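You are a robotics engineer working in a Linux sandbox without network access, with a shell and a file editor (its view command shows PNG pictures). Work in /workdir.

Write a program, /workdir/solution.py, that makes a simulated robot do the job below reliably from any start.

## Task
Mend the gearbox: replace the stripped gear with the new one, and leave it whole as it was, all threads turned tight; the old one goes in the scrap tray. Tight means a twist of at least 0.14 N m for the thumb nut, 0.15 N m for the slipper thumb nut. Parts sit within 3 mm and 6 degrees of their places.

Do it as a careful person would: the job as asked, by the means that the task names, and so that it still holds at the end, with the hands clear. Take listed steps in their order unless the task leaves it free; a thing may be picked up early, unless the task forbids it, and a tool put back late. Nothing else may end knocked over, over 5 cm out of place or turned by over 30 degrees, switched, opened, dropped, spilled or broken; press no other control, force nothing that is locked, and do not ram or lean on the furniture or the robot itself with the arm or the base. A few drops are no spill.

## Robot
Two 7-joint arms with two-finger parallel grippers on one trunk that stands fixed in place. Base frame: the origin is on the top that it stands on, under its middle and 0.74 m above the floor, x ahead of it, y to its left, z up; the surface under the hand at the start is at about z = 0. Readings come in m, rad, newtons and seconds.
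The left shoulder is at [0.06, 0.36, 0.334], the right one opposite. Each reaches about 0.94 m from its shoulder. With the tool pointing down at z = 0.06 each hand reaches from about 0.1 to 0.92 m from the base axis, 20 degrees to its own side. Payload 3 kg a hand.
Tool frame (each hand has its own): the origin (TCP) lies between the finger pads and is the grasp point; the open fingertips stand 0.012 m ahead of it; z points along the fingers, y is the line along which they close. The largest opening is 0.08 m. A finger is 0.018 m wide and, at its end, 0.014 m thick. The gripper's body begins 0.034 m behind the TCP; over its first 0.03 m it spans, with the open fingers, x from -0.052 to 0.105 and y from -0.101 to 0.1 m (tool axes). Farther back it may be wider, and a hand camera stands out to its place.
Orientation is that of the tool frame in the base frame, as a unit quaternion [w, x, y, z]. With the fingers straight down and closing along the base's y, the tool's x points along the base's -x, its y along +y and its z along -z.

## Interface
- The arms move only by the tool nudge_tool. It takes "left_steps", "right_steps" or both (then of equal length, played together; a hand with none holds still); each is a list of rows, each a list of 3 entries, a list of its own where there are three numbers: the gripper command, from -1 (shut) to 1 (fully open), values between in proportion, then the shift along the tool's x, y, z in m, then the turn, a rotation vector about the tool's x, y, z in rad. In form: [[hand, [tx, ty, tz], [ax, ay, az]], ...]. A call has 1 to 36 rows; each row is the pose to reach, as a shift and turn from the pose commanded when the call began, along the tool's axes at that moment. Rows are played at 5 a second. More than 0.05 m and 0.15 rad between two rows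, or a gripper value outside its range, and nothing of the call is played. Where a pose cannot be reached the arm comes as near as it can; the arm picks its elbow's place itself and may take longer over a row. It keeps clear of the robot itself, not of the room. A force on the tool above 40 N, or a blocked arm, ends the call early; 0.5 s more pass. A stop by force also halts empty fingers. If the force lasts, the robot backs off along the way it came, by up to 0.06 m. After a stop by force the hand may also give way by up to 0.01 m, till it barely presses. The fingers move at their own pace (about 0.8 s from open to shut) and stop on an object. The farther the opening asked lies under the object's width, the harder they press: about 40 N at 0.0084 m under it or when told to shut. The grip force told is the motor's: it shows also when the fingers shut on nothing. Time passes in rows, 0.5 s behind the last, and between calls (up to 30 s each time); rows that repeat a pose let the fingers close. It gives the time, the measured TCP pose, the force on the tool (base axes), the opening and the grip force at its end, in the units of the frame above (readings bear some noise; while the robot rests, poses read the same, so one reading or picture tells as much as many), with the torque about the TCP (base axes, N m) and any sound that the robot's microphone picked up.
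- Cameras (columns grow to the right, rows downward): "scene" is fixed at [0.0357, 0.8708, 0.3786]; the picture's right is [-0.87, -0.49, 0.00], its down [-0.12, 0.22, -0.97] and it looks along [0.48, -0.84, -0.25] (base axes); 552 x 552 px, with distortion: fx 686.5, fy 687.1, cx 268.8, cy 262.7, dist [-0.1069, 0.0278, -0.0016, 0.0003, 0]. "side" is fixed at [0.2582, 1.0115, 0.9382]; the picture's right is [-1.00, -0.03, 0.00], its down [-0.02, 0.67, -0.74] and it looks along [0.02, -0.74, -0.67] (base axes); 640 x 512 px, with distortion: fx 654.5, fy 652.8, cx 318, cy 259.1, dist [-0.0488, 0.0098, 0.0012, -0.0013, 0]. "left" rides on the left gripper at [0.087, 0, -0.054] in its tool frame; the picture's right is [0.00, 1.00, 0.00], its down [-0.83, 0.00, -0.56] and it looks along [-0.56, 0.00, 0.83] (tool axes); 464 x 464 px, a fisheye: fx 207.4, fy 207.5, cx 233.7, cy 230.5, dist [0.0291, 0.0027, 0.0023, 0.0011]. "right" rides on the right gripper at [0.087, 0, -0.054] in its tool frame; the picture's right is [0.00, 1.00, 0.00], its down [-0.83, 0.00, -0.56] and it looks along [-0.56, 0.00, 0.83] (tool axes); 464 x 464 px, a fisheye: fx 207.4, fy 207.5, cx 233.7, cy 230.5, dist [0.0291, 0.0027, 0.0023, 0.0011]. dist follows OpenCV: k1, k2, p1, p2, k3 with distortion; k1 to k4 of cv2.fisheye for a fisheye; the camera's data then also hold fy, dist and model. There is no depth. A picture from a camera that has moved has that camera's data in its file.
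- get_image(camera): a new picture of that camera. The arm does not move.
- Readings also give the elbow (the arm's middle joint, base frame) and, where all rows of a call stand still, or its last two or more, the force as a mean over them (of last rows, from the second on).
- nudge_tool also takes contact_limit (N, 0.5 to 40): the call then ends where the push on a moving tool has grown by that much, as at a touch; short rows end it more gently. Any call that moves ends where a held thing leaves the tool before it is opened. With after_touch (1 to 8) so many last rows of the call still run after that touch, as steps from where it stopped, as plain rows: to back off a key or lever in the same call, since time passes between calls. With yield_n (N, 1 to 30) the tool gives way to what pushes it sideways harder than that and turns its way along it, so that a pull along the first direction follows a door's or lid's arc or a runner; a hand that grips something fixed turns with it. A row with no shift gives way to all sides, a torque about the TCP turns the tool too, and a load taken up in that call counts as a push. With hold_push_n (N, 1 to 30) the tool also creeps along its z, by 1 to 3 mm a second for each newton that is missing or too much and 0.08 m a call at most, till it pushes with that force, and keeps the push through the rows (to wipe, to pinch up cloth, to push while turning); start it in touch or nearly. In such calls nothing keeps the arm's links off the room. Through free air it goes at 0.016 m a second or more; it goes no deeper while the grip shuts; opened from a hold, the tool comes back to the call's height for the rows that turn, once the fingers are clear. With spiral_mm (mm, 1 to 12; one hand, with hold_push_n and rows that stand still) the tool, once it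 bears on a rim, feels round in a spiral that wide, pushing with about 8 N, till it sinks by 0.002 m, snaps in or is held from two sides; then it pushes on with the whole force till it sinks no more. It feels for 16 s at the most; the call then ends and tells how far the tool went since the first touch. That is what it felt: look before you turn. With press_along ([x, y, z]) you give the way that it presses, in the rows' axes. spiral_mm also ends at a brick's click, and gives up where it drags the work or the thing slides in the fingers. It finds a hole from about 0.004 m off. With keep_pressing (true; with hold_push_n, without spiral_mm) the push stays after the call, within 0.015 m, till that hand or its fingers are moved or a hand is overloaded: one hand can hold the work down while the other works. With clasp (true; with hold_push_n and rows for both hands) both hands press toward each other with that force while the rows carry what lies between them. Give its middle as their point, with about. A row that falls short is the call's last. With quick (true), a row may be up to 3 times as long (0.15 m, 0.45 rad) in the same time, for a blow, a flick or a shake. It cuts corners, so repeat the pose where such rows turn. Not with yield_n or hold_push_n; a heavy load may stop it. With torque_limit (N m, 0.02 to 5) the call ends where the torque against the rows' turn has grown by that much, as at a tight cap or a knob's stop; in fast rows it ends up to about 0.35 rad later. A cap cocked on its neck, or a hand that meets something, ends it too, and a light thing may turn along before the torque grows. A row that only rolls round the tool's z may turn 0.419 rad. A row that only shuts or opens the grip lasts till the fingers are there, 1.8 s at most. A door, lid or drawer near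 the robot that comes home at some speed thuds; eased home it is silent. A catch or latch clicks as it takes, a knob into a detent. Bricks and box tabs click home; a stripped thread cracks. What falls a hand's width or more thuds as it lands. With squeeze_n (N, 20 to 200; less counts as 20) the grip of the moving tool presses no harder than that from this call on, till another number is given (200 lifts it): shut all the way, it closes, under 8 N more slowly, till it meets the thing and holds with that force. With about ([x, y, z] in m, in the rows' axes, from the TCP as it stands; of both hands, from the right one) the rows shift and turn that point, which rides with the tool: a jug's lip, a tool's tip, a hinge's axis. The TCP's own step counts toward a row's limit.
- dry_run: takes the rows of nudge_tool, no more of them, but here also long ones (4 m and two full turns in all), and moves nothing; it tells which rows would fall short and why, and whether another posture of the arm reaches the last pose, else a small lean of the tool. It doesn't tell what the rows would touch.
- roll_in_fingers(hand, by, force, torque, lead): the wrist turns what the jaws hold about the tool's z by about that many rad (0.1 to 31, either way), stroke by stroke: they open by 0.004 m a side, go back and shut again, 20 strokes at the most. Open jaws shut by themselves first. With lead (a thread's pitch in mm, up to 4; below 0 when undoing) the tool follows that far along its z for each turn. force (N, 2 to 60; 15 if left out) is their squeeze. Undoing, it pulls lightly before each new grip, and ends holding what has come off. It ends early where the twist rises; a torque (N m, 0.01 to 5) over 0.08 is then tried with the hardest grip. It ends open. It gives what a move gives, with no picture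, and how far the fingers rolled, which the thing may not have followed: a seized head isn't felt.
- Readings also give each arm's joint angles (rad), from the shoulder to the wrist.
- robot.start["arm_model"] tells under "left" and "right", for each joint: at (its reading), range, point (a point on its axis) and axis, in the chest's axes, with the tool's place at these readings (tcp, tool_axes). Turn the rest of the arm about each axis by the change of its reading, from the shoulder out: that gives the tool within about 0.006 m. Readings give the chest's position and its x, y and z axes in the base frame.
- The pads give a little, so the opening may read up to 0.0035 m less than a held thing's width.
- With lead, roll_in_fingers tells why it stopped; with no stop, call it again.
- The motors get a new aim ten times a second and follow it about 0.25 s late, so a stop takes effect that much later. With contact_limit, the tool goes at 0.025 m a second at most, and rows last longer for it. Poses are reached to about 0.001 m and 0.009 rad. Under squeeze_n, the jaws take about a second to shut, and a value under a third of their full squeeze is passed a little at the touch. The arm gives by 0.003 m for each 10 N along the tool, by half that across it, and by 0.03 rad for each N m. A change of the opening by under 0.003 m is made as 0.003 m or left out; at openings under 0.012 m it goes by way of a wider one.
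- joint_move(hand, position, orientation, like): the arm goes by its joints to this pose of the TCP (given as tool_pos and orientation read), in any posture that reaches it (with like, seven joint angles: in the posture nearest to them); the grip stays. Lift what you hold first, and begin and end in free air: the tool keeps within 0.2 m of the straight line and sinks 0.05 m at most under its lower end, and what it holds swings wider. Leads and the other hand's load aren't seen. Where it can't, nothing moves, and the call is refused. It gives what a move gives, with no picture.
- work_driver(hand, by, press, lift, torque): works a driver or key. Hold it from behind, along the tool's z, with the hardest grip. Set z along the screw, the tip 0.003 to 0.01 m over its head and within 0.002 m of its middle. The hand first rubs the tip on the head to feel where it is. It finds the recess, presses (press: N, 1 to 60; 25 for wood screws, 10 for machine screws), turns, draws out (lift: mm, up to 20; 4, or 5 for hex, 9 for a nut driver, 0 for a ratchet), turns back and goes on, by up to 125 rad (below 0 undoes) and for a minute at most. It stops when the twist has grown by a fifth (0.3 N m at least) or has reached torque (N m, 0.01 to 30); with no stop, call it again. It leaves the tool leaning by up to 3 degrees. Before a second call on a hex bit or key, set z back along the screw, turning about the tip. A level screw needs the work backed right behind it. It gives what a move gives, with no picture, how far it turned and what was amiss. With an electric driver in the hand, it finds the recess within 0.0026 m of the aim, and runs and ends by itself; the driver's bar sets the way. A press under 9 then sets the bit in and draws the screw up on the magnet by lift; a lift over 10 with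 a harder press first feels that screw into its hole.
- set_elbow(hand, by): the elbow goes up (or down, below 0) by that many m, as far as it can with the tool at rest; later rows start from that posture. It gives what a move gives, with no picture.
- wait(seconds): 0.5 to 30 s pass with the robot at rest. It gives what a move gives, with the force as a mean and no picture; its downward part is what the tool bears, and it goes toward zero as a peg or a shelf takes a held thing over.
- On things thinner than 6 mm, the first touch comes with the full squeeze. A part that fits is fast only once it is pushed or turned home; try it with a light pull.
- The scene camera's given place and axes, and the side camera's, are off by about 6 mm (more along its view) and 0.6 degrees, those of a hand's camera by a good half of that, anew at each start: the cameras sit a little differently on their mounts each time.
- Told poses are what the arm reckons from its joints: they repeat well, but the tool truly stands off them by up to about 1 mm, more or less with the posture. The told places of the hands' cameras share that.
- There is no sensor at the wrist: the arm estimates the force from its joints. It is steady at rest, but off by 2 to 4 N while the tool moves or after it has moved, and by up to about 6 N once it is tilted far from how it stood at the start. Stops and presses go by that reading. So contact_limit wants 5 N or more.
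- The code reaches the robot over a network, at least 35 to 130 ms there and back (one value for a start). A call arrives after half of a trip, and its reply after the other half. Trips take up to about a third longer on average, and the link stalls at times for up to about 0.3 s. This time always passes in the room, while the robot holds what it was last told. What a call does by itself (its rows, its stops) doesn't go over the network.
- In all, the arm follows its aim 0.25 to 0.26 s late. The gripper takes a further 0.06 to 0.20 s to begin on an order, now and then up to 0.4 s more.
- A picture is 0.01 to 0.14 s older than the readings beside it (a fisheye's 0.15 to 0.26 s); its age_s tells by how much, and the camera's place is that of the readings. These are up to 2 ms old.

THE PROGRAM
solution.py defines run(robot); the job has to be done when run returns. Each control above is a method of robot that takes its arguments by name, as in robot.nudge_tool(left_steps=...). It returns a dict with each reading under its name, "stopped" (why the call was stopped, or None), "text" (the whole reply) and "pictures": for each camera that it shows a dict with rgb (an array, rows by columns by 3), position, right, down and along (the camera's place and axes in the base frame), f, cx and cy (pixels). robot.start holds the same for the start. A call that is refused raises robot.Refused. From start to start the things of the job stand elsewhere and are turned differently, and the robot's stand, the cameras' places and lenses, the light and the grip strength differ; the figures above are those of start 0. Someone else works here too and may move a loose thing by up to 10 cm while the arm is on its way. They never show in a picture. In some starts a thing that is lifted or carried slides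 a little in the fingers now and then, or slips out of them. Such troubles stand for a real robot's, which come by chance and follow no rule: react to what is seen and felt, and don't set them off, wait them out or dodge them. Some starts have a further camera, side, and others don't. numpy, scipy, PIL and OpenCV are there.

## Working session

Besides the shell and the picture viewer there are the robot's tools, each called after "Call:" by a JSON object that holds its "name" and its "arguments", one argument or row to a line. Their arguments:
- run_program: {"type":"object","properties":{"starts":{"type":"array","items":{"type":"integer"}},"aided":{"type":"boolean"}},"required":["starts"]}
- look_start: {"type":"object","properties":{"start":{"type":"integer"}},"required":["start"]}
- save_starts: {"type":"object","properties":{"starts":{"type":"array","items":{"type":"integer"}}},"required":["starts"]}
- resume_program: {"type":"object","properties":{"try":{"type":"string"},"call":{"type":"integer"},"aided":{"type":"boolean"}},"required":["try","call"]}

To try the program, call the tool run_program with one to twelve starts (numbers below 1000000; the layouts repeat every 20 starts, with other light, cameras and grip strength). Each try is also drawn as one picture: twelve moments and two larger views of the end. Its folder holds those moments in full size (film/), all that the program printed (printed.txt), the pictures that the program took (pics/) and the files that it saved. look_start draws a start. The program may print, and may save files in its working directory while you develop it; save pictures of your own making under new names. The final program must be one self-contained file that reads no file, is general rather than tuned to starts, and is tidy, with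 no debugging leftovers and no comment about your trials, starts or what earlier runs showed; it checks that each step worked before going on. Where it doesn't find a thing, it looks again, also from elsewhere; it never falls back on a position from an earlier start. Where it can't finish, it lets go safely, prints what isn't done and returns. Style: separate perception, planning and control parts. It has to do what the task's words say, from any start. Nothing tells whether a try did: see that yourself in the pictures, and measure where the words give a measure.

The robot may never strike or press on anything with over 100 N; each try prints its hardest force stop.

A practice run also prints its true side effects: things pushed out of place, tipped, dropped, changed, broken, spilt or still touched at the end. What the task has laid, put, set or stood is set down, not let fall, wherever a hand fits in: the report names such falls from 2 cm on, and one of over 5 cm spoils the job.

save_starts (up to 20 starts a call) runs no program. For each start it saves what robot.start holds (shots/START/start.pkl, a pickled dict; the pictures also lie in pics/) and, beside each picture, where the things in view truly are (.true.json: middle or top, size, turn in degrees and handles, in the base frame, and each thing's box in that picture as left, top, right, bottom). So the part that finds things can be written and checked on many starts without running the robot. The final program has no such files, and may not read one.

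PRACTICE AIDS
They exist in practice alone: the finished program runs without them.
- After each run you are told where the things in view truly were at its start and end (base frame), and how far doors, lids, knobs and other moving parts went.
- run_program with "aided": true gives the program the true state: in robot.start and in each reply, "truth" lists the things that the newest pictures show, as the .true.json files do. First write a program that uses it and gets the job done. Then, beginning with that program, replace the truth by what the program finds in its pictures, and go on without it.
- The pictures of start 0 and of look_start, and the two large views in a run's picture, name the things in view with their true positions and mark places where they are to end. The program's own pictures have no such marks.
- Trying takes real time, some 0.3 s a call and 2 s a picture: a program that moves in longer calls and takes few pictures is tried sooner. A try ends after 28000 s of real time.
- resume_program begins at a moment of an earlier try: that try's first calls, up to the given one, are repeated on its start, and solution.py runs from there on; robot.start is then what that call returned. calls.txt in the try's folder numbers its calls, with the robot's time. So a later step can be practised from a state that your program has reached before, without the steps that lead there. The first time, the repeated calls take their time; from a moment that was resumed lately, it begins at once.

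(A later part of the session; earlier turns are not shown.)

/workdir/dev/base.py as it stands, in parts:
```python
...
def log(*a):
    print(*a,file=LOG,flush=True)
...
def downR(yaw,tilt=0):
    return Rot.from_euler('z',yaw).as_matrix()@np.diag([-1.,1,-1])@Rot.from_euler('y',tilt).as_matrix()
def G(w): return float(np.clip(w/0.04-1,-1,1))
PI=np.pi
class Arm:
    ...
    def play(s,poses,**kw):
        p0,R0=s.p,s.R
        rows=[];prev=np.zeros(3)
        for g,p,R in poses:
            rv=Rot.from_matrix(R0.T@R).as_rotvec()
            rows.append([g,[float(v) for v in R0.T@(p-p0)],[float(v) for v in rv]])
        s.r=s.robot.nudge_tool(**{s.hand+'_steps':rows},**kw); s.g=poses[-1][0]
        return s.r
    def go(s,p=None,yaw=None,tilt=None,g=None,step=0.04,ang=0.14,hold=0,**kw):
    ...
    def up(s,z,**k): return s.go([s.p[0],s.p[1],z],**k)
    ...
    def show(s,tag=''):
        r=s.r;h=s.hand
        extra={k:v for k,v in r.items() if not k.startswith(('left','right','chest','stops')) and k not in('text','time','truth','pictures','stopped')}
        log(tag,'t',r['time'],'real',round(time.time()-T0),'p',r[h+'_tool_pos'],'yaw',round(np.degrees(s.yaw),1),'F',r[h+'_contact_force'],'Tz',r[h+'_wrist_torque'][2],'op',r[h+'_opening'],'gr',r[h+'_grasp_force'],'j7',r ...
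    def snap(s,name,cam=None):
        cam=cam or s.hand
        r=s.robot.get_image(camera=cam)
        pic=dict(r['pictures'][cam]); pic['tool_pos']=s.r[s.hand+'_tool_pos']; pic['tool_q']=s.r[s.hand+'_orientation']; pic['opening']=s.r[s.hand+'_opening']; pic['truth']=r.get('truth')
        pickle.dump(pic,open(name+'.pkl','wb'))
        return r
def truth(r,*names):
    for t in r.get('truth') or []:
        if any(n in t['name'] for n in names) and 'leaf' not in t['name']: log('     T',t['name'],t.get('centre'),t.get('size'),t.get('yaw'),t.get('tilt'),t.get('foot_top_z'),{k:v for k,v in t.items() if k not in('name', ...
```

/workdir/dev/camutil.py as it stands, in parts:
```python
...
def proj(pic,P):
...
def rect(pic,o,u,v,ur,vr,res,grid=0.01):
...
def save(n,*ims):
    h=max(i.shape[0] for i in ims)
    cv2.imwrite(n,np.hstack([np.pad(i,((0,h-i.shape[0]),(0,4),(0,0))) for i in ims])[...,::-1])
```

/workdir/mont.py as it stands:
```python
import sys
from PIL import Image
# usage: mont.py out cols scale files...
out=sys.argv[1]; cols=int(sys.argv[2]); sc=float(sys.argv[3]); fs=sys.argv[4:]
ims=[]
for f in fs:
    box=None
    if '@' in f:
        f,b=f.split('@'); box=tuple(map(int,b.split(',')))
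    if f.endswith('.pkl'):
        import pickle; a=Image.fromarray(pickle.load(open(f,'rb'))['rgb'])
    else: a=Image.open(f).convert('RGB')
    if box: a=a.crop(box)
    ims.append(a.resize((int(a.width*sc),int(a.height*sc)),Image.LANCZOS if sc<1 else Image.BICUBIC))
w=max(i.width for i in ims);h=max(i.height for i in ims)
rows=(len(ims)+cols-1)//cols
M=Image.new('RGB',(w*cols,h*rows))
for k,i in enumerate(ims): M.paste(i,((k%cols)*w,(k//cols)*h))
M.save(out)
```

View /workdir/t1.png

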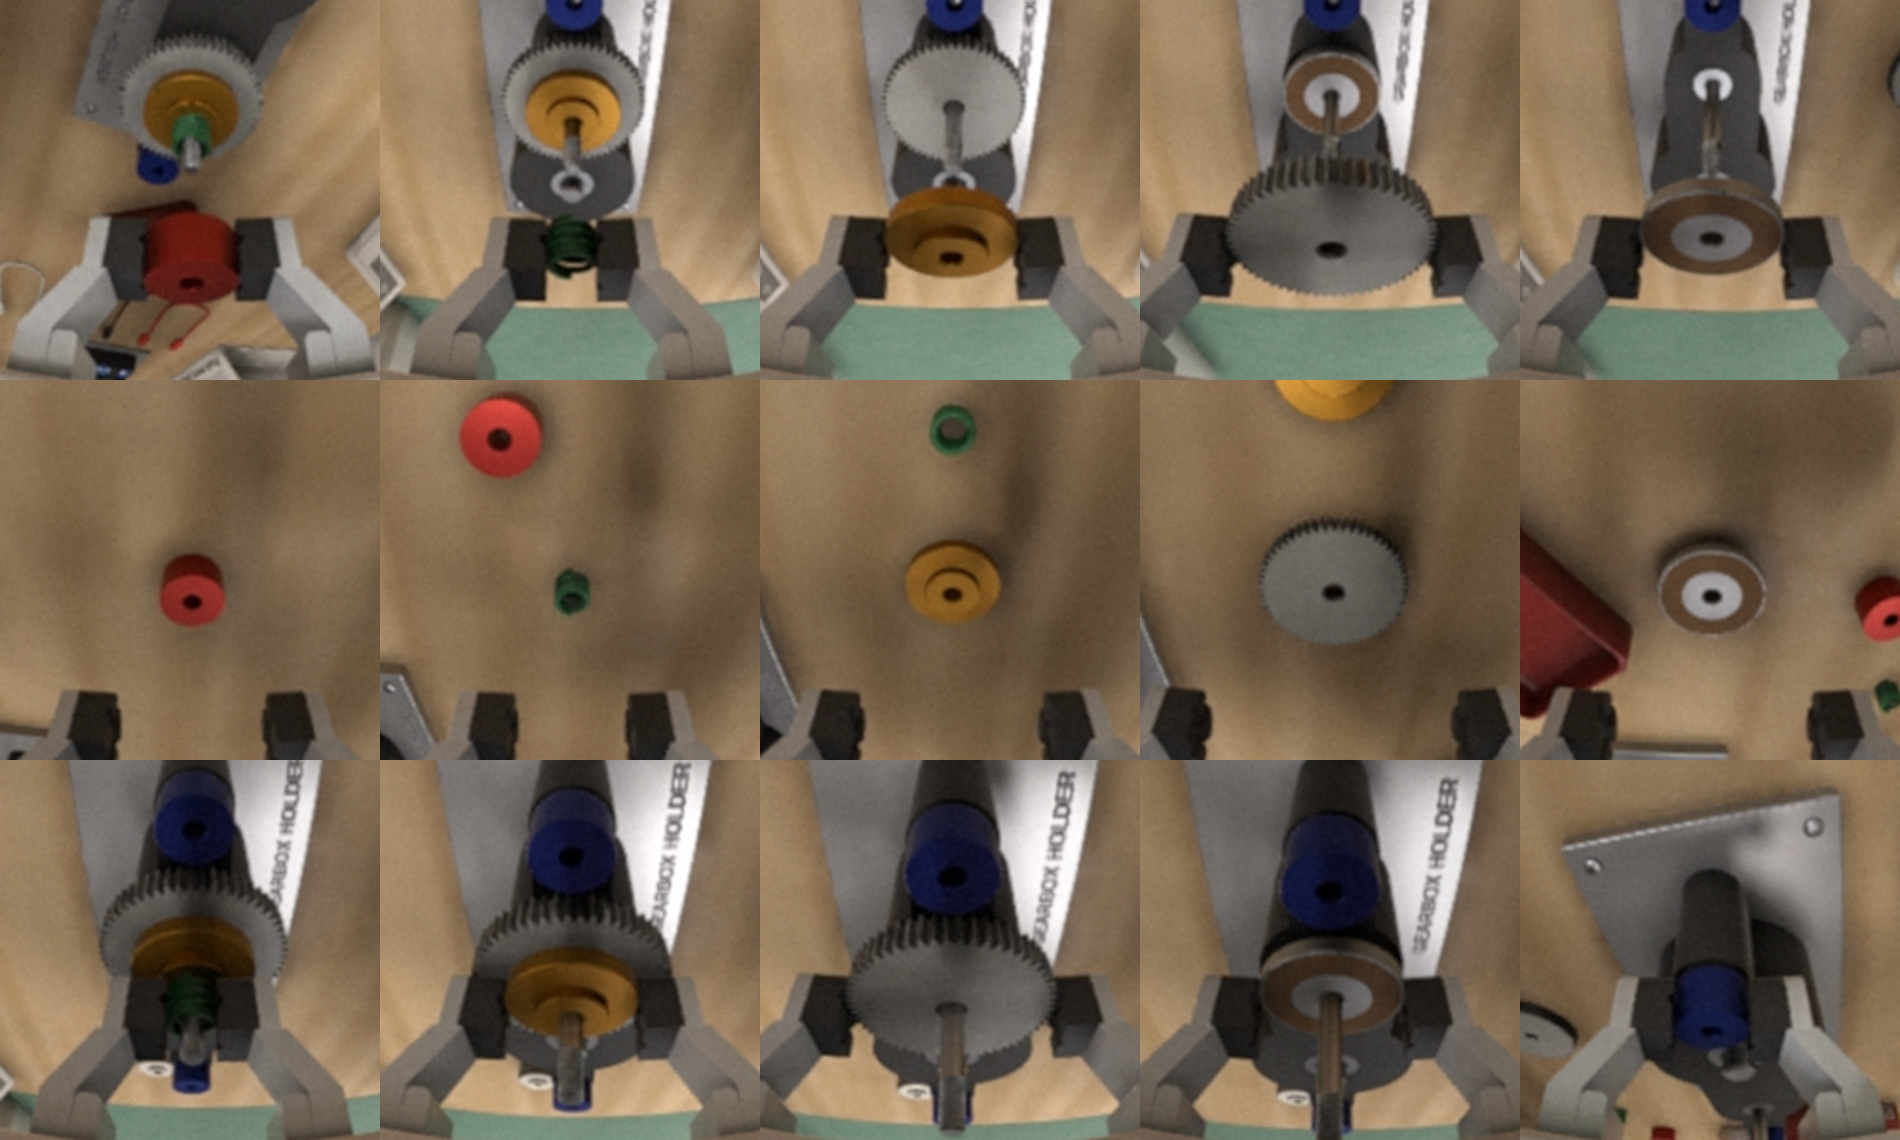

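```bash
cd /workdir; python3 - <<'E'
import sys; sys.path.insert(0,'dev')
from camutil import *
p=pickle.load(open('runs/005_start0/bare0.pkl','rb'))
a=rect(p,[0.31,0,0],[0,1,0],[0,0,1],(0.07,0.26),(0.0,0.12),0.0002)
p=pickle.load(open('runs/003_start0/a2.pkl','rb'))
b=rect(p,[0.31,0,0],[0,1,0],[0,0,1],(0.07,0.26),(0.0,0.12),0.0002)
save('t1.png',a,b)
E
```

```text
(no output)
```

View /workdir/t1.png

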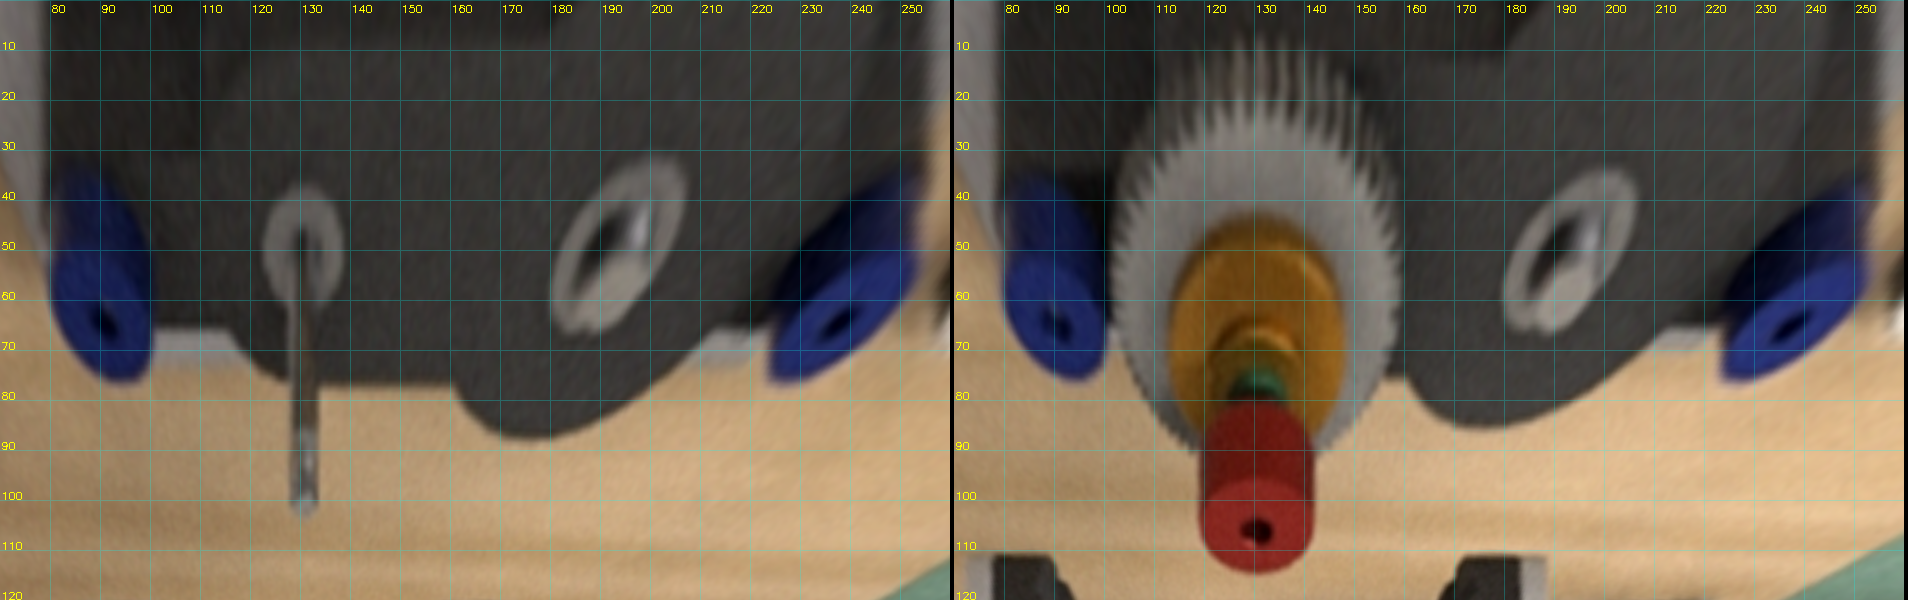

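```bash
cd /workdir; cat >> dev/base.py <<'E'
def stroke(A,xy,z,y0,y1,pitch,w,pull=0,**kw):
    "open, swing to y0, grip, turn to y1"
    ya=A.yaw; P=[]; c=lambda z:np.array([xy[0],xy[1],z])
    if A.g<G(w)-1e-6: P+=[(G(w),A.p,A.R)]
    n=int(np.ceil(abs(y0-ya)/0.40))
    if n>0:
        A.play(P+[(G(w),c(z),downR(ya+(y0-ya)*i/n)) for i in range(1,n+1)]) if abs(y0-ya)<3 else None
E
sed -i '/^def stroke/,$d' dev/base.py
cat >> dev/base.py <<'E'
def roll_rows(g,a0,a1,z0,z1,rate=0.41):
    n=max(1,int(np.ceil(abs(a1-a0)/rate)))
    return [[g,[0,0,z0+(z1-z0)*i/n],[0,0,a0+(a1-a0)*i/n]] for i in range(1,n+1)]
def send(A,rows,**kw):
    A.r=A.robot.nudge_tool(**{A.hand+'_steps':rows},**kw); A.g=rows[-1][0]; return A.r
E
cat > dev/e3.py <<'E'
def run(robot):
    A=Arm(robot,'right'); Y=PI/2; up=A.up
    def put(xy,z,w,name,yaw=Y):
        up(0.135,step=0.01); A.show('lifted '+name); r=A.snap(name+'_lift')
        A.go([xy[0],xy[1],0.135],yaw); up(z+0.006); up(z-0.004,step=0.001,contact_limit=6); A.show('down')
        A.go(g=G(w)); up(0.07); truth(A.snap(name+'_above'),name); up(0.135)
    def undo(xy,z,y0,by,turned,name):
        for i in range(30):
            A.go([xy[0],xy[1],z+turned/2/PI*0.001],y0)
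            dz=-by/2/PI*0.001
            send(A,[[-1,[0,0,0],[0,0,0]]]+roll_rows(-1,0,-by,0,dz)+[[-1,[0,0,dz],[0,0,-by]]],squeeze_n=40); turned+=by
            z0=A.p[2]; f0=A.r['right_contact_force'][2]
            if turned>4*2*PI:
                send(A,[[-1,[0,0,-0.003],[0,0,0]]]*3)
                log(name,'turns',round(turned/2/PI,2),'z',z0,'rise',round(A.p[2]-z0,4),'F',f0,A.r['right_contact_force'][2],A.r['right_mean force'],A.r['stopped'],'t',A.r['time'],round(time.time()-T0))
                if A.p[2]-z0>0.0022 and A.r['right_contact_force'][2]>-6: return
                send(A,[[-1,[0,0,0.003],[0,0,0]]])
            send(A,[[G(0.03),[0,0,0],[0,0,0]]]+roll_rows(G(0.03),0,by,0,0))
    undo((0.31,0.24),0.061,0,4.5,13.5,'A'); A.show('offA'); truth(A.snap('offA'),'nut')
    put((0.41,0.06),0.0135,0.034,'nutA')
    A.go([0.31,0.09,0.135],Y-0.85,g=G(0.03)); up(0.08); up(0.063,step=0.003,contact_limit=8); A.show('atB'); A.snap('atB')
    undo((0.31,0.09),0.063,Y-0.85,1.7,0,'B'); A.show('offB'); truth(A.snap('offB'),'nut')
    put((0.41,0.12),0.0155,0.034,'nutB')
    A.go([0.31,0.165,0.135],0);A.snap('cover0')
    A.go([0.385,0.165,0.125],0);A.snap('cover1')
E
cat dev/base.py dev/e3.py > solution.py
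```

```text
(no output)
```

Call:
{"name": "resume_program", "arguments": {
  "try": "runs/005_start0",
  "call": 87
}}

```text
start 0: the program ran to its end; ended at 520 s after 152 calls; force stops 2, the hardest at 45 N; side effects: none; picture: runs/006_start0/film.png
truly, at the start (base frame, m): differential gear middle [0.31, 0.194, 0.034], turned -90.0 degrees; new gear middle [0.335, 0.323, 0.009], turned 172.0 degrees; gear cover middle [0.31, 0.165, 0.037], turned -90.0 degrees; inner slipper plate middle [0.31, 0.131, 0.053], turned -90.0 degrees; slipper spur gear middle [0.31, 0.131, 0.062], turned -90.0 degrees; pressure plate middle [0.31, 0.131, 0.071], turned -90.0 degrees; slipper spring middle [0.31, 0.131, 0.083], turned -90.0 degrees; thumb nut middle [0.31, 0.24, 0.055], turned -90.0 degrees; thumb nut middle [0.31, 0.09, 0.055], turned -90.0 degrees; slipper thumb nut middle [0.31, 0.131, 0.097], turned -90.0 degrees; scrap tray top [0.359, -0.05, 0.004], turned 129.0 degrees; gearbox leaflet middle [0.594, 0.205, 0.133], turned -85.0 degrees; orange t-shirt middle [0.601, 0.59, 0.039], its own corners (two of the hem, then the upper outer ends) [[0.681, 0.586, 0.006], [0.606, 0.567, 0.005], [0.584, 0.689, 0.005], [0.662, 0.517, 0.007]], the middle of its top edge [0.511, 0.643, 0.005], 17% lying open; laundry tub middle [0.61, 0.6, 0.045], turned -90.0 degrees; scrap tray middle [0.359, -0.05, 0.011], turned 129.0 degrees; red lead middle [0.425, -0.194, 0.003]
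truly, at the end (base frame, m): differential gear middle [0.31, 0.194, 0.034], turned -90.0 degrees; new gear middle [0.335, 0.323, 0.009], turned 172.0 degrees; gear cover middle [0.31, 0.165, 0.037], turned -90.0 degrees; inner slipper plate middle [0.271, -0.059, 0.005], turned -82.0 degrees; slipper spur gear middle [0.18, 0.15, 0.004], turned -90.0 degrees; pressure plate middle [0.18, 0.07, 0.005], turned -90.0 degrees; slipper spring middle [0.18, 0.01, 0.007], turned -90.0 degrees; thumb nut middle [0.411, 0.059, 0.007], turned -96.0 degrees; thumb nut middle [0.412, 0.118, 0.007], turned -58.0 degrees; slipper thumb nut middle [0.2, -0.05, 0.007], turned 88.0 degrees; scrap tray top [0.364, -0.049, 0.004], turned 129.0 degrees; gearbox leaflet middle [0.594, 0.205, 0.133], turned -85.0 degrees; scrap tray middle [0.364, -0.049, 0.011], turned 129.0 degrees; black lead middle [0.335, -0.194, 0.003]; red lead middle [0.425, -0.194, 0.003]; white lead middle [0.245, -0.194, 0.003]
```

```bash
cd /workdir; cut -c1-200 runs/006_start0/log.txt
```

```text
A turns 4.3 z 0.0653 rise 0.0 F 0.1 -8.0 [-2.89, 2.51, -7.64] None t 288.1 304
A turns 5.01 z 0.0656 rise 0.0 F -2.9 -8.4 [2.15, 5.68, -8.32] None t 298.5 327
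A turns 5.73 z 0.0661 rise 0.0001 F -1.4 -8.6 [-4.72, 1.31, -7.34] None t 307.9 343
A turns 6.45 z 0.0669 rise 0.0 F -2.4 -6.0 [4.01, 5.72, -5.97] None t 317.8 361
A turns 7.16 z 0.0681 rise 0.0001 F 0.0 -7.3 [0.04, 5.0, -7.23] None t 328.0 379
A turns 7.88 z 0.0685 rise 0.0 F -2.6 -8.6 [1.43, 4.27, -8.82] None t 337.8 398
A turns 8.59 z 0.0689 rise 0.0027 F -2.8 -1.9 [0.05, 2.06, -1.98] None t 348.8 415
offA t 348.8 real 415 p [0.3099, 0.2394, 0.0716] yaw 257.7 F [0.5, 2.3, -1.9] Tz -0.02 op 0.019 gr 40.1 j7 -3.522  
lifted nutA t 350.9 real 421 p [0.3097, 0.2398, 0.1357] yaw 257.7 F [-0.3, 4.0, -3.7] Tz 0.02 op 0.0197 gr 0.6 j7 -3.524  
down t 358.8 real 437 p [0.4107, 0.0599, 0.0163] yaw 90.0 F [-0.3, 3.8, -0.3] Tz -0.02 op 0.019 gr 40.1 j7 -1.381 stopped in row 7 (right hand): the force on the tool changed by as much as was asked; 
atB t 366.4 real 448 p [0.3086, 0.0898, 0.0638] yaw 41.4 F [0.6, 2.7, -0.4] Tz -0.01 op 0.03 gr 0.1 j7 -0.382  
B turns 4.06 z 0.0653 rise 0.0001 F -1.5 -10.1 [1.04, 5.67, -10.07] None t 447.0 614
B turns 4.33 z 0.068 rise 0.0001 F -2.1 -11.3 [0.4, 6.84, -11.34] None t 454.6 627
B turns 4.6 z 0.0672 rise 0.0 F -2.1 -10.6 [2.92, 5.2, -10.78] None t 461.6 639
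B turns 4.87 z 0.0686 rise 0.0001 F -1.3 -7.6 [1.23, 4.29, -7.28] None t 468.7 652
B turns 5.14 z 0.0683 rise 0.0 F 0.7 -9.2 [0.14, 2.9, -9.18] None t 475.5 663
B turns 5.41 z 0.0679 rise 0.0 F -0.9 -8.7 [1.95, 6.89, -8.35] None t 483.4 678
B turns 5.68 z 0.0681 rise 0.0 F -1.2 -9.3 [-4.02, 5.8, -10.03] None t 490.4 691
B turns 5.95 z 0.0689 rise 0.0 F -1.0 -9.5 [1.36, 3.44, -9.46] None t 497.6 703
B turns 6.22 z 0.0693 rise 0.0024 F -1.4 -1.5 [1.09, 1.73, -1.52] None t 504.7 714
offB t 504.7 real 714 p [0.3101, 0.0894, 0.0717] yaw 139.3 F [2.2, 1.2, -1.5] Tz 0.01 op 0.019 gr 40.5 j7 -1.998  
lifted nutB t 506.7 real 720 p [0.3106, 0.0896, 0.1349] yaw 139.3 F [-1.4, 2.8, -3.8] Tz -0.09 op 0.019 gr 39.6 j7 -1.899  
down t 512.7 real 732 p [0.4117, 0.1192, 0.0191] yaw 90.2 F [-1.7, 4.3, -1.0] Tz 0.1 op 0.019 gr 40.2 j7 -1.286 stopped in row 10 (right hand): the force on the tool changed by as much as was asked; t
```

```bash
cd /workdir; python3 - <<'E'
import sys; sys.path.insert(0,'dev')
from camutil import *
R='runs/006_start0/'
p=pickle.load(open(R+'cover1.pkl','rb'))
a=rect(p,[0.31,0,0.048],[0,1,0],[1,0,0],(0.05,0.28),(-0.06,0.06),0.00025)
ims=[cv2.resize(pickle.load(open(R+n+'.pkl','rb'))['rgb'][200:380,152:312],None,fx=1.5,fy=1.5,interpolation=cv2.INTER_CUBIC) for n in ['offA','nutA_lift','atB','offB','nutB_lift','nutB_above']]
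b=np.vstack([np.hstack(ims[:3]),np.hstack(ims[3:])])
save('t1.png',a,b)
E
grep -n "45 N" runs/006_start0/*.txt | head -2 | cut -c1-200
```

```text
(no output)
```

View /workdir/t1.png

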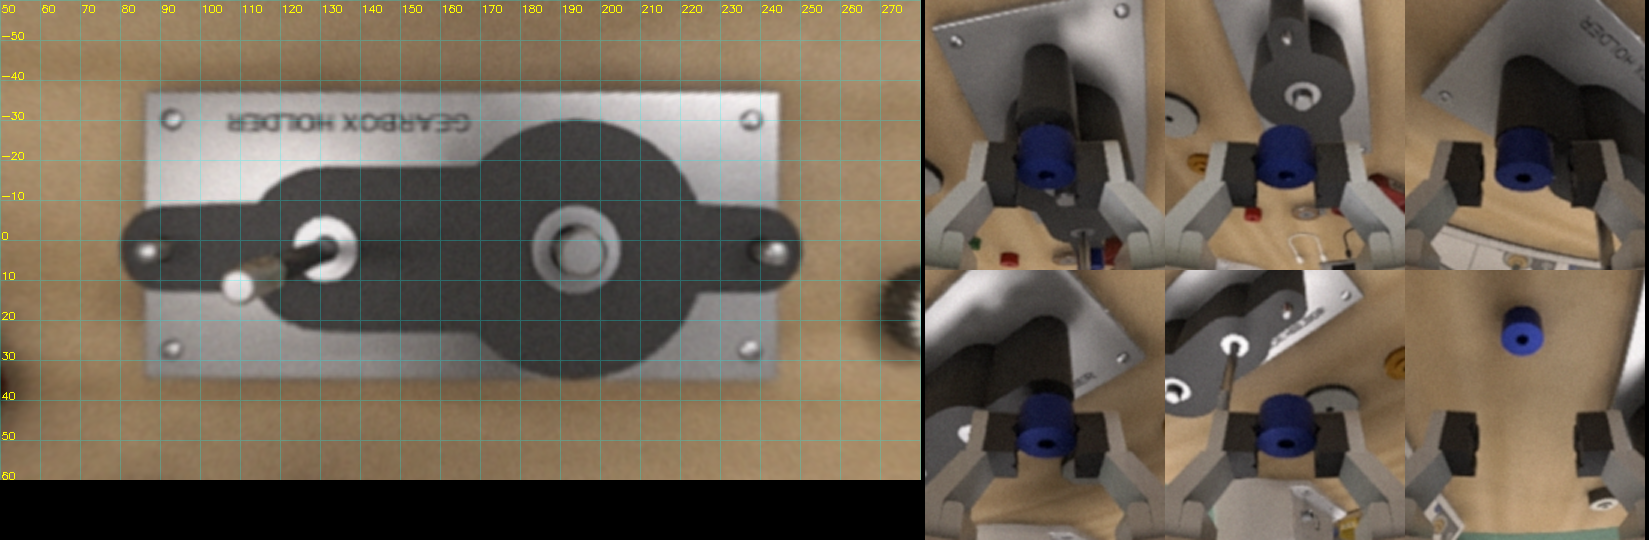

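```bash
cd /workdir; cat > dev/e4.py <<'E'
def run(robot):
    A=Arm(robot,'right'); Y=PI/2; up=A.up; T=np.radians(12)
    A.go([0.31,0.157,0.135],Y,T,g=G(0.056)); A.go([0.31,0.157,0.075],Y,T); A.snap('cover_pre')
    A.go([0.31,0.157,0.045],Y,T,step=0.004,contact_limit=8); A.show('at cover')
    A.go(g=-1,squeeze_n=60); A.show('grip'); A.snap('cover_grip')
    up(0.06,step=0.003); A.show('lift'); up(0.135,step=0.01); A.show('lift'); truth(A.snap('cover_lift'),'gear')
    A.go([0.41,0.22,0.135],Y,T); A.snap('cover_carry'); up(0.027); up(0.015,step=0.001,contact_limit=6); A.show('down')
    A.go(g=G(0.056)); up(0.08); truth(A.snap('cover_above'),'gear'); up(0.135)
    A.go([0.31,0.157,0.135],0,0);truth(A.snap('open0'),'gear')
    A.go([0.39,0.16,0.115],0,0);A.snap('open1')
    A.go([0.31,0.157,0.135],Y,T,g=G(0.04)); A.go([0.31,0.157,0.075],Y,T); r=A.snap('idler_pre'); truth(r,'gear')
E
cat dev/base.py dev/e4.py > solution.py
```

```text
(no output)
```

Call:
{"name": "resume_program", "arguments": {
  "try": "runs/006_start0",
  "call": 152,
  "aided": true
}}

```text
start 0: the program ran to its end; ended at 413 s after 24 calls; force stops 3, the hardest at 62 N; side effects: none; picture: runs/007_start0/film.png
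truly, at the start (base frame, m): differential gear middle [0.31, 0.194, 0.034], turned -90.0 degrees; new gear middle [0.335, 0.323, 0.009], turned 172.0 degrees; gear cover middle [0.31, 0.165, 0.037], turned -90.0 degrees; inner slipper plate middle [0.31, 0.131, 0.053], turned -90.0 degrees; slipper spur gear middle [0.31, 0.131, 0.062], turned -90.0 degrees; pressure plate middle [0.31, 0.131, 0.071], turned -90.0 degrees; slipper spring middle [0.31, 0.131, 0.083], turned -90.0 degrees; thumb nut middle [0.31, 0.24, 0.055], turned -90.0 degrees; thumb nut middle [0.31, 0.09, 0.055], turned -90.0 degrees; slipper thumb nut middle [0.31, 0.131, 0.097], turned -90.0 degrees; scrap tray top [0.359, -0.05, 0.004], turned 129.0 degrees; gearbox leaflet middle [0.594, 0.205, 0.133], turned -85.0 degrees; orange t-shirt middle [0.601, 0.59, 0.039], its own corners (two of the hem, then the upper outer ends) [[0.681, 0.586, 0.006], [0.606, 0.567, 0.005], [0.584, 0.689, 0.005], [0.662, 0.517, 0.007]], the middle of its top edge [0.511, 0.643, 0.005], 17% lying open; laundry tub middle [0.61, 0.6, 0.045], turned -90.0 degrees; scrap tray middle [0.359, -0.05, 0.011], turned 129.0 degrees; red lead middle [0.425, -0.194, 0.003]
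truly, at the end (base frame, m): differential gear middle [0.31, 0.194, 0.034], turned -90.0 degrees; new gear middle [0.335, 0.323, 0.009], turned 172.0 degrees; gear cover middle [0.31, 0.165, 0.037], turned -90.0 degrees; inner slipper plate middle [0.271, -0.059, 0.005], turned -82.0 degrees; slipper spur gear middle [0.18, 0.15, 0.004], turned -90.0 degrees; pressure plate middle [0.18, 0.07, 0.005], turned -90.0 degrees; slipper spring middle [0.18, 0.01, 0.007], turned -90.0 degrees; thumb nut middle [0.411, 0.059, 0.007], turned -96.0 degrees; thumb nut middle [0.31, 0.09, 0.056], turned -62.0 degrees; slipper thumb nut middle [0.2, -0.05, 0.007], turned 88.0 degrees; scrap tray top [0.364, -0.049, 0.004], turned 129.0 degrees; scrap tray middle [0.364, -0.049, 0.011], turned 129.0 degrees; gearbox leaflet middle [0.594, 0.205, 0.133], turned -85.0 degrees; black lead middle [0.335, -0.194, 0.003]; white lead middle [0.245, -0.194, 0.003]; black plug middle [0.313, -0.27, 0.006], turned -179.0 degrees
```

```bash
cd /workdir; cut -c1-200 runs/007_start0/log.txt;  python3 mont.py t1.png 4 1 runs/007_start0/{cover_pre,cover_grip,cover_lift,cover_carry,cover_above,open0,open1,idler_pre}.pkl
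```

```text
at cover t 394.2 real 237 p [0.3098, 0.1569, 0.0454] yaw 90.0 F [1.0, 3.0, -0.5] Tz 0.06 op 0.0557 gr 0.0 j7 -0.89  
grip t 395.7 real 240 p [0.3099, 0.1572, 0.0458] yaw 90.1 F [0.4, 1.9, -0.5] Tz 0.0 op 0.0413 gr 40.4 j7 -0.897  
lift t 397.4 real 246 p [0.3097, 0.1569, 0.0504] yaw 90.1 F [4.0, 10.8, -28.4] Tz -0.08 op 0.0413 gr 40.1 j7 -0.901  
lift t 398.2 real 248 p [0.3097, 0.157, 0.0499] yaw 90.1 F [2.2, 3.5, -6.5] Tz 0.05 op 0.0413 gr 39.8 j7 -0.899 stopped in row 2 (right hand): the force on the tool passed its limit at 45 N (the readi
     T differential gear [0.31, 0.194, 0.034] [0.051, 0.051, 0.044] -90.0 0 [0.012, 0.056] {}
     T new gear [0.335, 0.323, 0.009] [0.027, 0.027, 0.017] 172.0 0 [0.0, 0.017] {}
     T gear cover [0.31, 0.165, 0.041] [0.172, 0.066, 0.022] -90.0 3 [0.026, 0.057] {}
     T slipper spur gear [0.18, 0.15, 0.004] [0.055, 0.055, 0.008] -90.0 0 [0.0, 0.008] {}
down t 401.5 real 259 p [0.3104, 0.159, 0.0493] yaw 90.0 F [-1.5, 1.5, -1.6] Tz -0.02 op 0.0413 gr 39.7 j7 -0.888 stopped in row 3 (right hand): the force on the tool changed by as much as was asked; 
     T differential gear [0.31, 0.194, 0.034] [0.051, 0.051, 0.044] -90.0 0 [0.012, 0.056] {}
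     T new gear [0.335, 0.323, 0.009] [0.027, 0.027, 0.017] 172.0 0 [0.0, 0.017] {}
     T gear cover [0.31, 0.165, 0.037] [0.172, 0.066, 0.022] -90.0 0 [0.026, 0.048] {}
     T slipper spur gear [0.18, 0.15, 0.004] [0.055, 0.055, 0.008] -90.0 0 [0.0, 0.008] {}
     T differential gear [0.31, 0.194, 0.034] [0.051, 0.051, 0.044] -90.0 0 [0.012, 0.056] {}
     T new gear [0.335, 0.323, 0.009] [0.027, 0.027, 0.017] 172.0 0 [0.0, 0.017] {}
     T gear cover [0.31, 0.165, 0.037] [0.172, 0.066, 0.022] -90.0 0 [0.026, 0.048] {}
     T slipper spur gear [0.18, 0.15, 0.004] [0.055, 0.055, 0.008] -90.0 0 [0.0, 0.008] {}
     T differential gear [0.31, 0.194, 0.034] [0.051, 0.051, 0.044] -90.0 0 [0.012, 0.056] {}
     T new gear [0.335, 0.323, 0.009] [0.027, 0.027, 0.017] 172.0 0 [0.0, 0.017] {}
     T gear cover [0.31, 0.165, 0.037] [0.172, 0.066, 0.022] -90.0 0 [0.026, 0.048] {}
     T slipper spur gear [0.18, 0.15, 0.004] [0.055, 0.055, 0.008] -90.0 0 [0.0, 0.008] {}
```

View /workdir/t1.png

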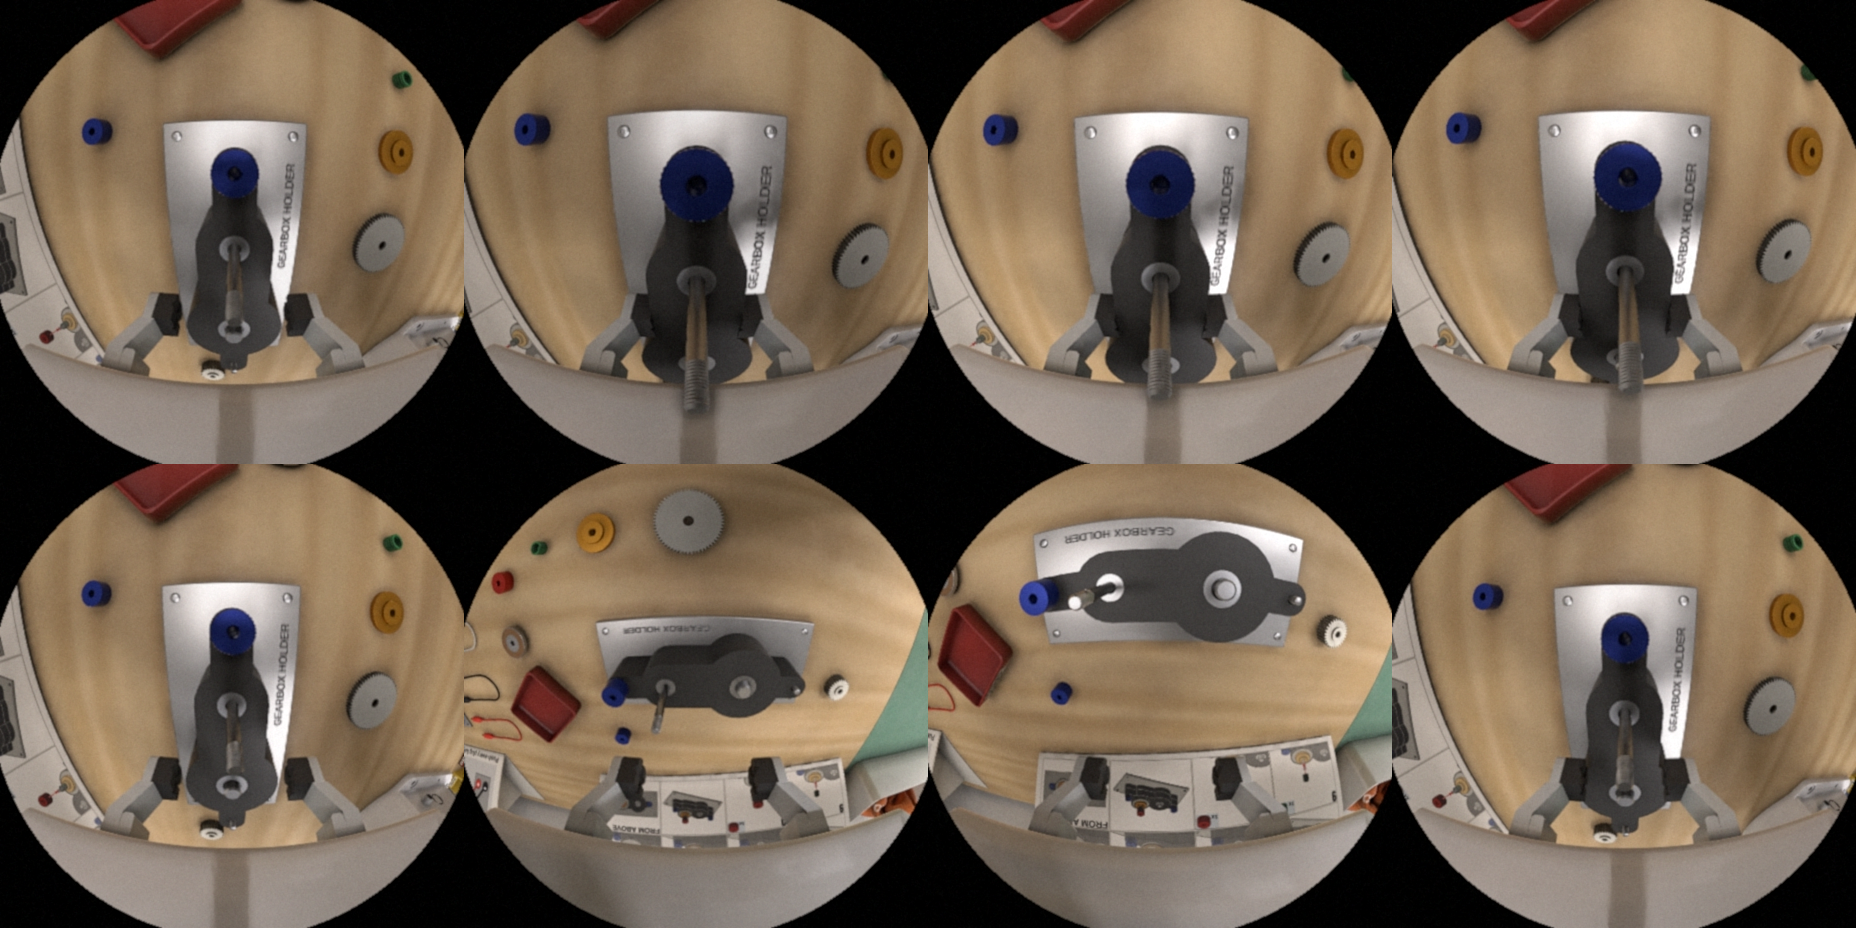

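```bash
cd /workdir; tail -3 runs/006_start0/calls.txt; tail -2 runs/005_start0/calls.txt; sed -n '85,90p' runs/005_start0/calls.txt
```

```text
237 518.7 s get_image
238 519.7 s nudge_tool
239 519.8 s get_image
103 289.3 s nudge_tool
104 292.2 s nudge_tool
85 265.0 s get_image
86 266.6 s nudge_tool
87 267.6 s nudge_tool
88 268.4 s nudge_tool
89 268.4 s get_image
90 269.6 s nudge_tool
```

Call:
{"name": "resume_program", "arguments": {
  "try": "runs/006_start0",
  "call": 238,
  "aided": true
}}

```text
start 0: the program ran to its end; ended at 547 s after 24 calls; force stops 1, the hardest at 40 N; side effects: none; picture: runs/008_start0/film.png
truly, at the start (base frame, m): differential gear middle [0.31, 0.194, 0.034], turned -90.0 degrees; new gear middle [0.335, 0.323, 0.009], turned 172.0 degrees; gear cover middle [0.31, 0.165, 0.037], turned -90.0 degrees; inner slipper plate middle [0.31, 0.131, 0.053], turned -90.0 degrees; slipper spur gear middle [0.31, 0.131, 0.062], turned -90.0 degrees; pressure plate middle [0.31, 0.131, 0.071], turned -90.0 degrees; slipper spring middle [0.31, 0.131, 0.083], turned -90.0 degrees; thumb nut middle [0.31, 0.24, 0.055], turned -90.0 degrees; thumb nut middle [0.31, 0.09, 0.055], turned -90.0 degrees; slipper thumb nut middle [0.31, 0.131, 0.097], turned -90.0 degrees; scrap tray top [0.359, -0.05, 0.004], turned 129.0 degrees; gearbox leaflet middle [0.594, 0.205, 0.133], turned -85.0 degrees; orange t-shirt middle [0.601, 0.59, 0.039], its own corners (two of the hem, then the upper outer ends) [[0.681, 0.586, 0.006], [0.606, 0.567, 0.005], [0.584, 0.689, 0.005], [0.662, 0.517, 0.007]], the middle of its top edge [0.511, 0.643, 0.005], 17% lying open; laundry tub middle [0.61, 0.6, 0.045], turned -90.0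 degrees; scrap tray middle [0.359, -0.05, 0.011], turned 129.0 degrees; red lead middle [0.425, -0.194, 0.003]
truly, at the end (base frame, m): differential gear middle [0.31, 0.194, 0.034], turned -90.0 degrees; new gear middle [0.335, 0.323, 0.009], turned 172.0 degrees; gear cover middle [0.41, 0.228, 0.011], turned -90.0 degrees; inner slipper plate middle [0.271, -0.059, 0.005], turned -82.0 degrees; slipper spur gear middle [0.18, 0.15, 0.004], turned -90.0 degrees; pressure plate middle [0.18, 0.07, 0.005], turned -90.0 degrees; slipper spring middle [0.18, 0.01, 0.007], turned -90.0 degrees; thumb nut middle [0.411, 0.059, 0.007], turned -96.0 degrees; thumb nut middle [0.421, 0.121, 0.007], turned -54.0 degrees; slipper thumb nut middle [0.2, -0.05, 0.007], turned 88.0 degrees; stripped gear middle [0.31, 0.154, 0.031], turned -90.0 degrees; scrap tray top [0.364, -0.049, 0.004], turned 129.0 degrees; scrap tray middle [0.364, -0.049, 0.011], turned 129.0 degrees; gearbox leaflet middle [0.594, 0.205, 0.133], turned -85.0 degrees; white lead middle [0.245, -0.194, 0.003]; black plug middle [0.313, -0.27, 0.006], turned -179.0 degrees
```

```bash
cd /workdir; cut -c1-200 runs/008_start0/log.txt | grep -v "spur\|new gear"; tail -1 runs/008_start0/calls.txt;  python3 mont.py t1.png 3 1.2 runs/008_start0/{cover_lift,cover_carry,cover_above,open0,open1,idler_pre}.pkl@0,20,464,420
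```

```text
at cover t 525.1 real 240 p [0.31, 0.1577, 0.0449] yaw 89.9 F [1.1, 3.5, -3.0] Tz 0.16 op 0.0559 gr 0.1 j7 -0.89  
grip t 526.6 real 242 p [0.31, 0.1577, 0.0448] yaw 90.4 F [0.3, 3.1, -1.4] Tz 0.11 op 0.0413 gr 39.7 j7 -0.897  
lift t 528.4 real 246 p [0.3101, 0.1578, 0.0602] yaw 90.4 F [-0.5, 1.8, -3.5] Tz 0.12 op 0.0413 gr 39.6 j7 -0.89  
lift t 530.6 real 251 p [0.3095, 0.1578, 0.1348] yaw 90.4 F [-0.1, 2.8, -2.9] Tz 0.06 op 0.0413 gr 39.8 j7 -0.853  
     T differential gear [0.31, 0.194, 0.034] [0.051, 0.051, 0.044] -90.0 0 [0.012, 0.056] {}
     T gear cover [0.31, 0.165, 0.127] [0.172, 0.066, 0.022] -90.0 0 [0.116, 0.138] {}
down t 535.7 real 264 p [0.4109, 0.2201, 0.0224] yaw 90.1 F [0.7, 0.6, -3.4] Tz 0.08 op 0.0413 gr 39.3 j7 -0.888 stopped in row 10 (right hand): the force on the tool changed by as much as was asked; 
     T differential gear [0.31, 0.194, 0.034] [0.051, 0.051, 0.044] -90.0 0 [0.012, 0.056] {}
     T gear cover [0.41, 0.228, 0.011] [0.172, 0.066, 0.022] -90.0 0 [0.0, 0.022] {}
     T stripped gear [0.31, 0.154, 0.031] [0.027, 0.027, 0.017] -90.0 0 [0.022, 0.039] {}
     T differential gear [0.31, 0.194, 0.034] [0.051, 0.051, 0.044] -90.0 0 [0.012, 0.056] {}
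     T gear cover [0.41, 0.228, 0.011] [0.172, 0.066, 0.022] -90.0 0 [0.0, 0.022] {}
     T stripped gear [0.31, 0.154, 0.031] [0.027, 0.027, 0.017] -90.0 0 [0.022, 0.039] {}
     T differential gear [0.31, 0.194, 0.034] [0.051, 0.051, 0.044] -90.0 0 [0.012, 0.056] {}
     T gear cover [0.41, 0.228, 0.011] [0.172, 0.066, 0.022] -90.0 0 [0.0, 0.022] {}
     T stripped gear [0.31, 0.154, 0.031] [0.027, 0.027, 0.017] -90.0 0 [0.022, 0.039] {}
262 547.2 s get_image
```

View /workdir/t1.png

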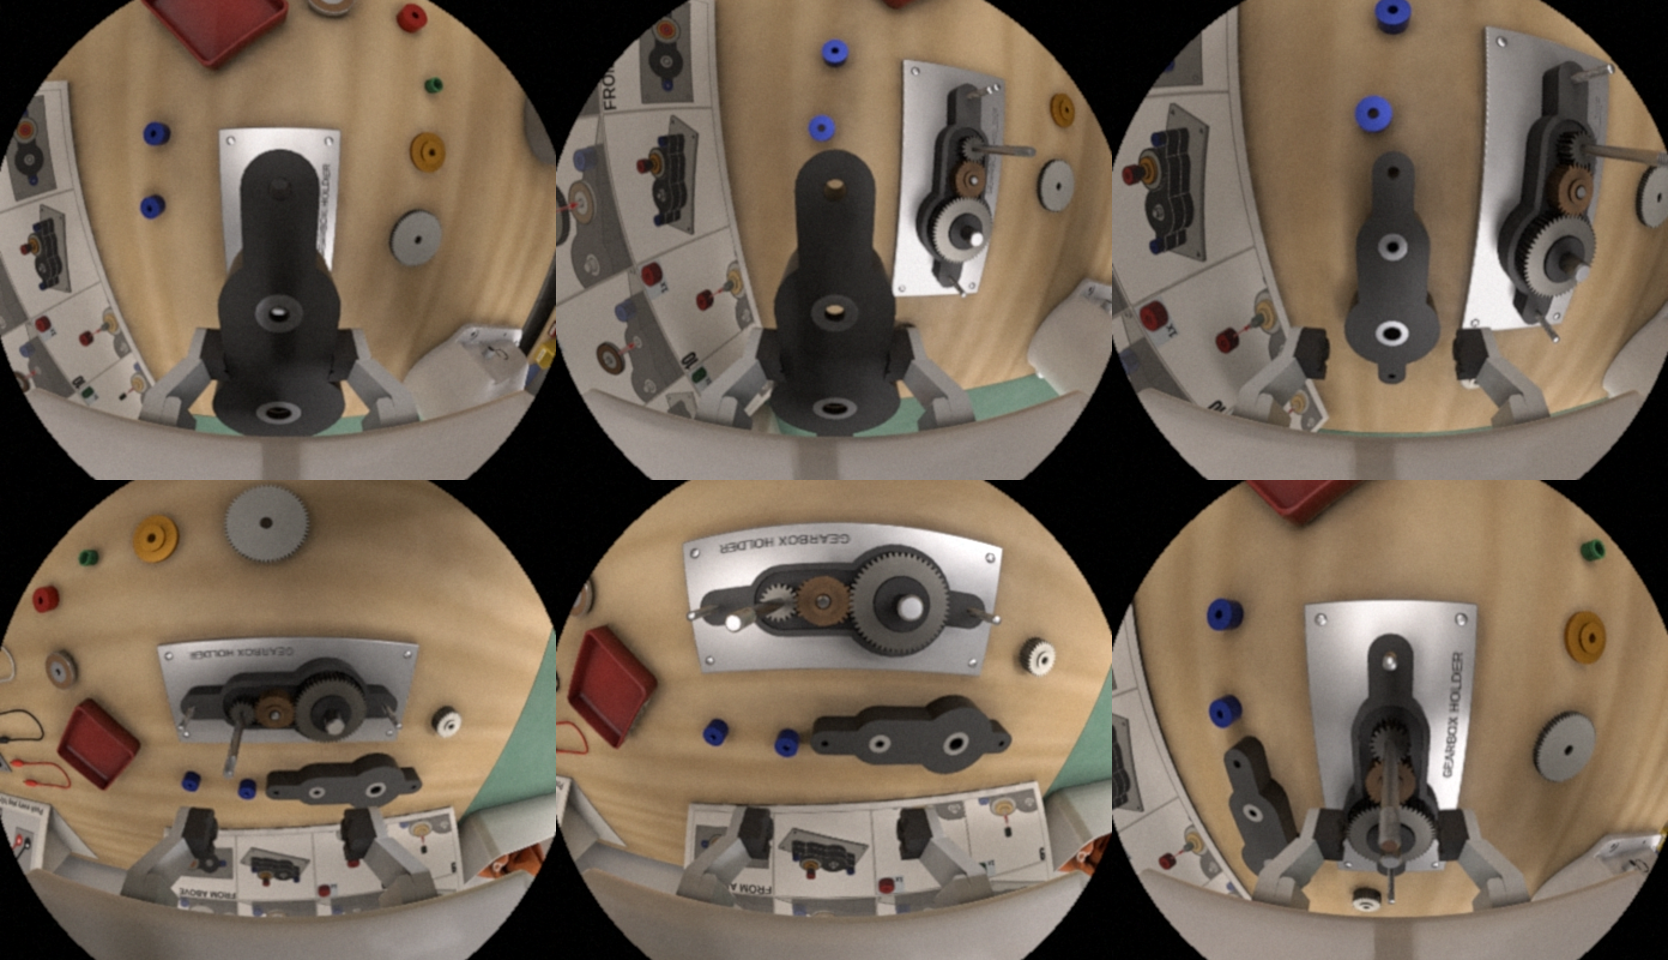

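```bash
cd /workdir; python3 - <<'E'
import sys; sys.path.insert(0,'dev')
from camutil import *
R='runs/008_start0/'
p=pickle.load(open(R+'open1.pkl','rb'))
a=rect(p,[0.31,0,0.036],[0,1,0],[1,0,0],(0.105,0.235),(-0.04,0.04),0.00015)
p=pickle.load(open(R+'cover_above.pkl','rb'))
b=cv2.resize(p['rgb'][90:270,330:464],None,fx=3,fy=3,interpolation=cv2.INTER_CUBIC)
p=pickle.load(open('shots/2/start.pkl','rb'))['pictures']['scene']
u=proj(p,[0.373,0.014,0.009]).astype(int)
c=cv2.resize(p['rgb'][u[1]-22:u[1]+22,u[0]-22:u[0]+22],None,fx=6,fy=6,interpolation=cv2.INTER_CUBIC)
p=pickle.load(open('shots/0/start.pkl','rb'))['pictures']['scene']
u=proj(p,[0.335,0.323,0.009]).astype(int)
d=cv2.resize(p['rgb'][u[1]-22:u[1]+22,u[0]-22:u[0]+22],None,fx=6,fy=6,interpolation=cv2.INTER_CUBIC)
save('t1.png',a,b,np.vstack([c,d]))
E
```

```text
(no output)
```

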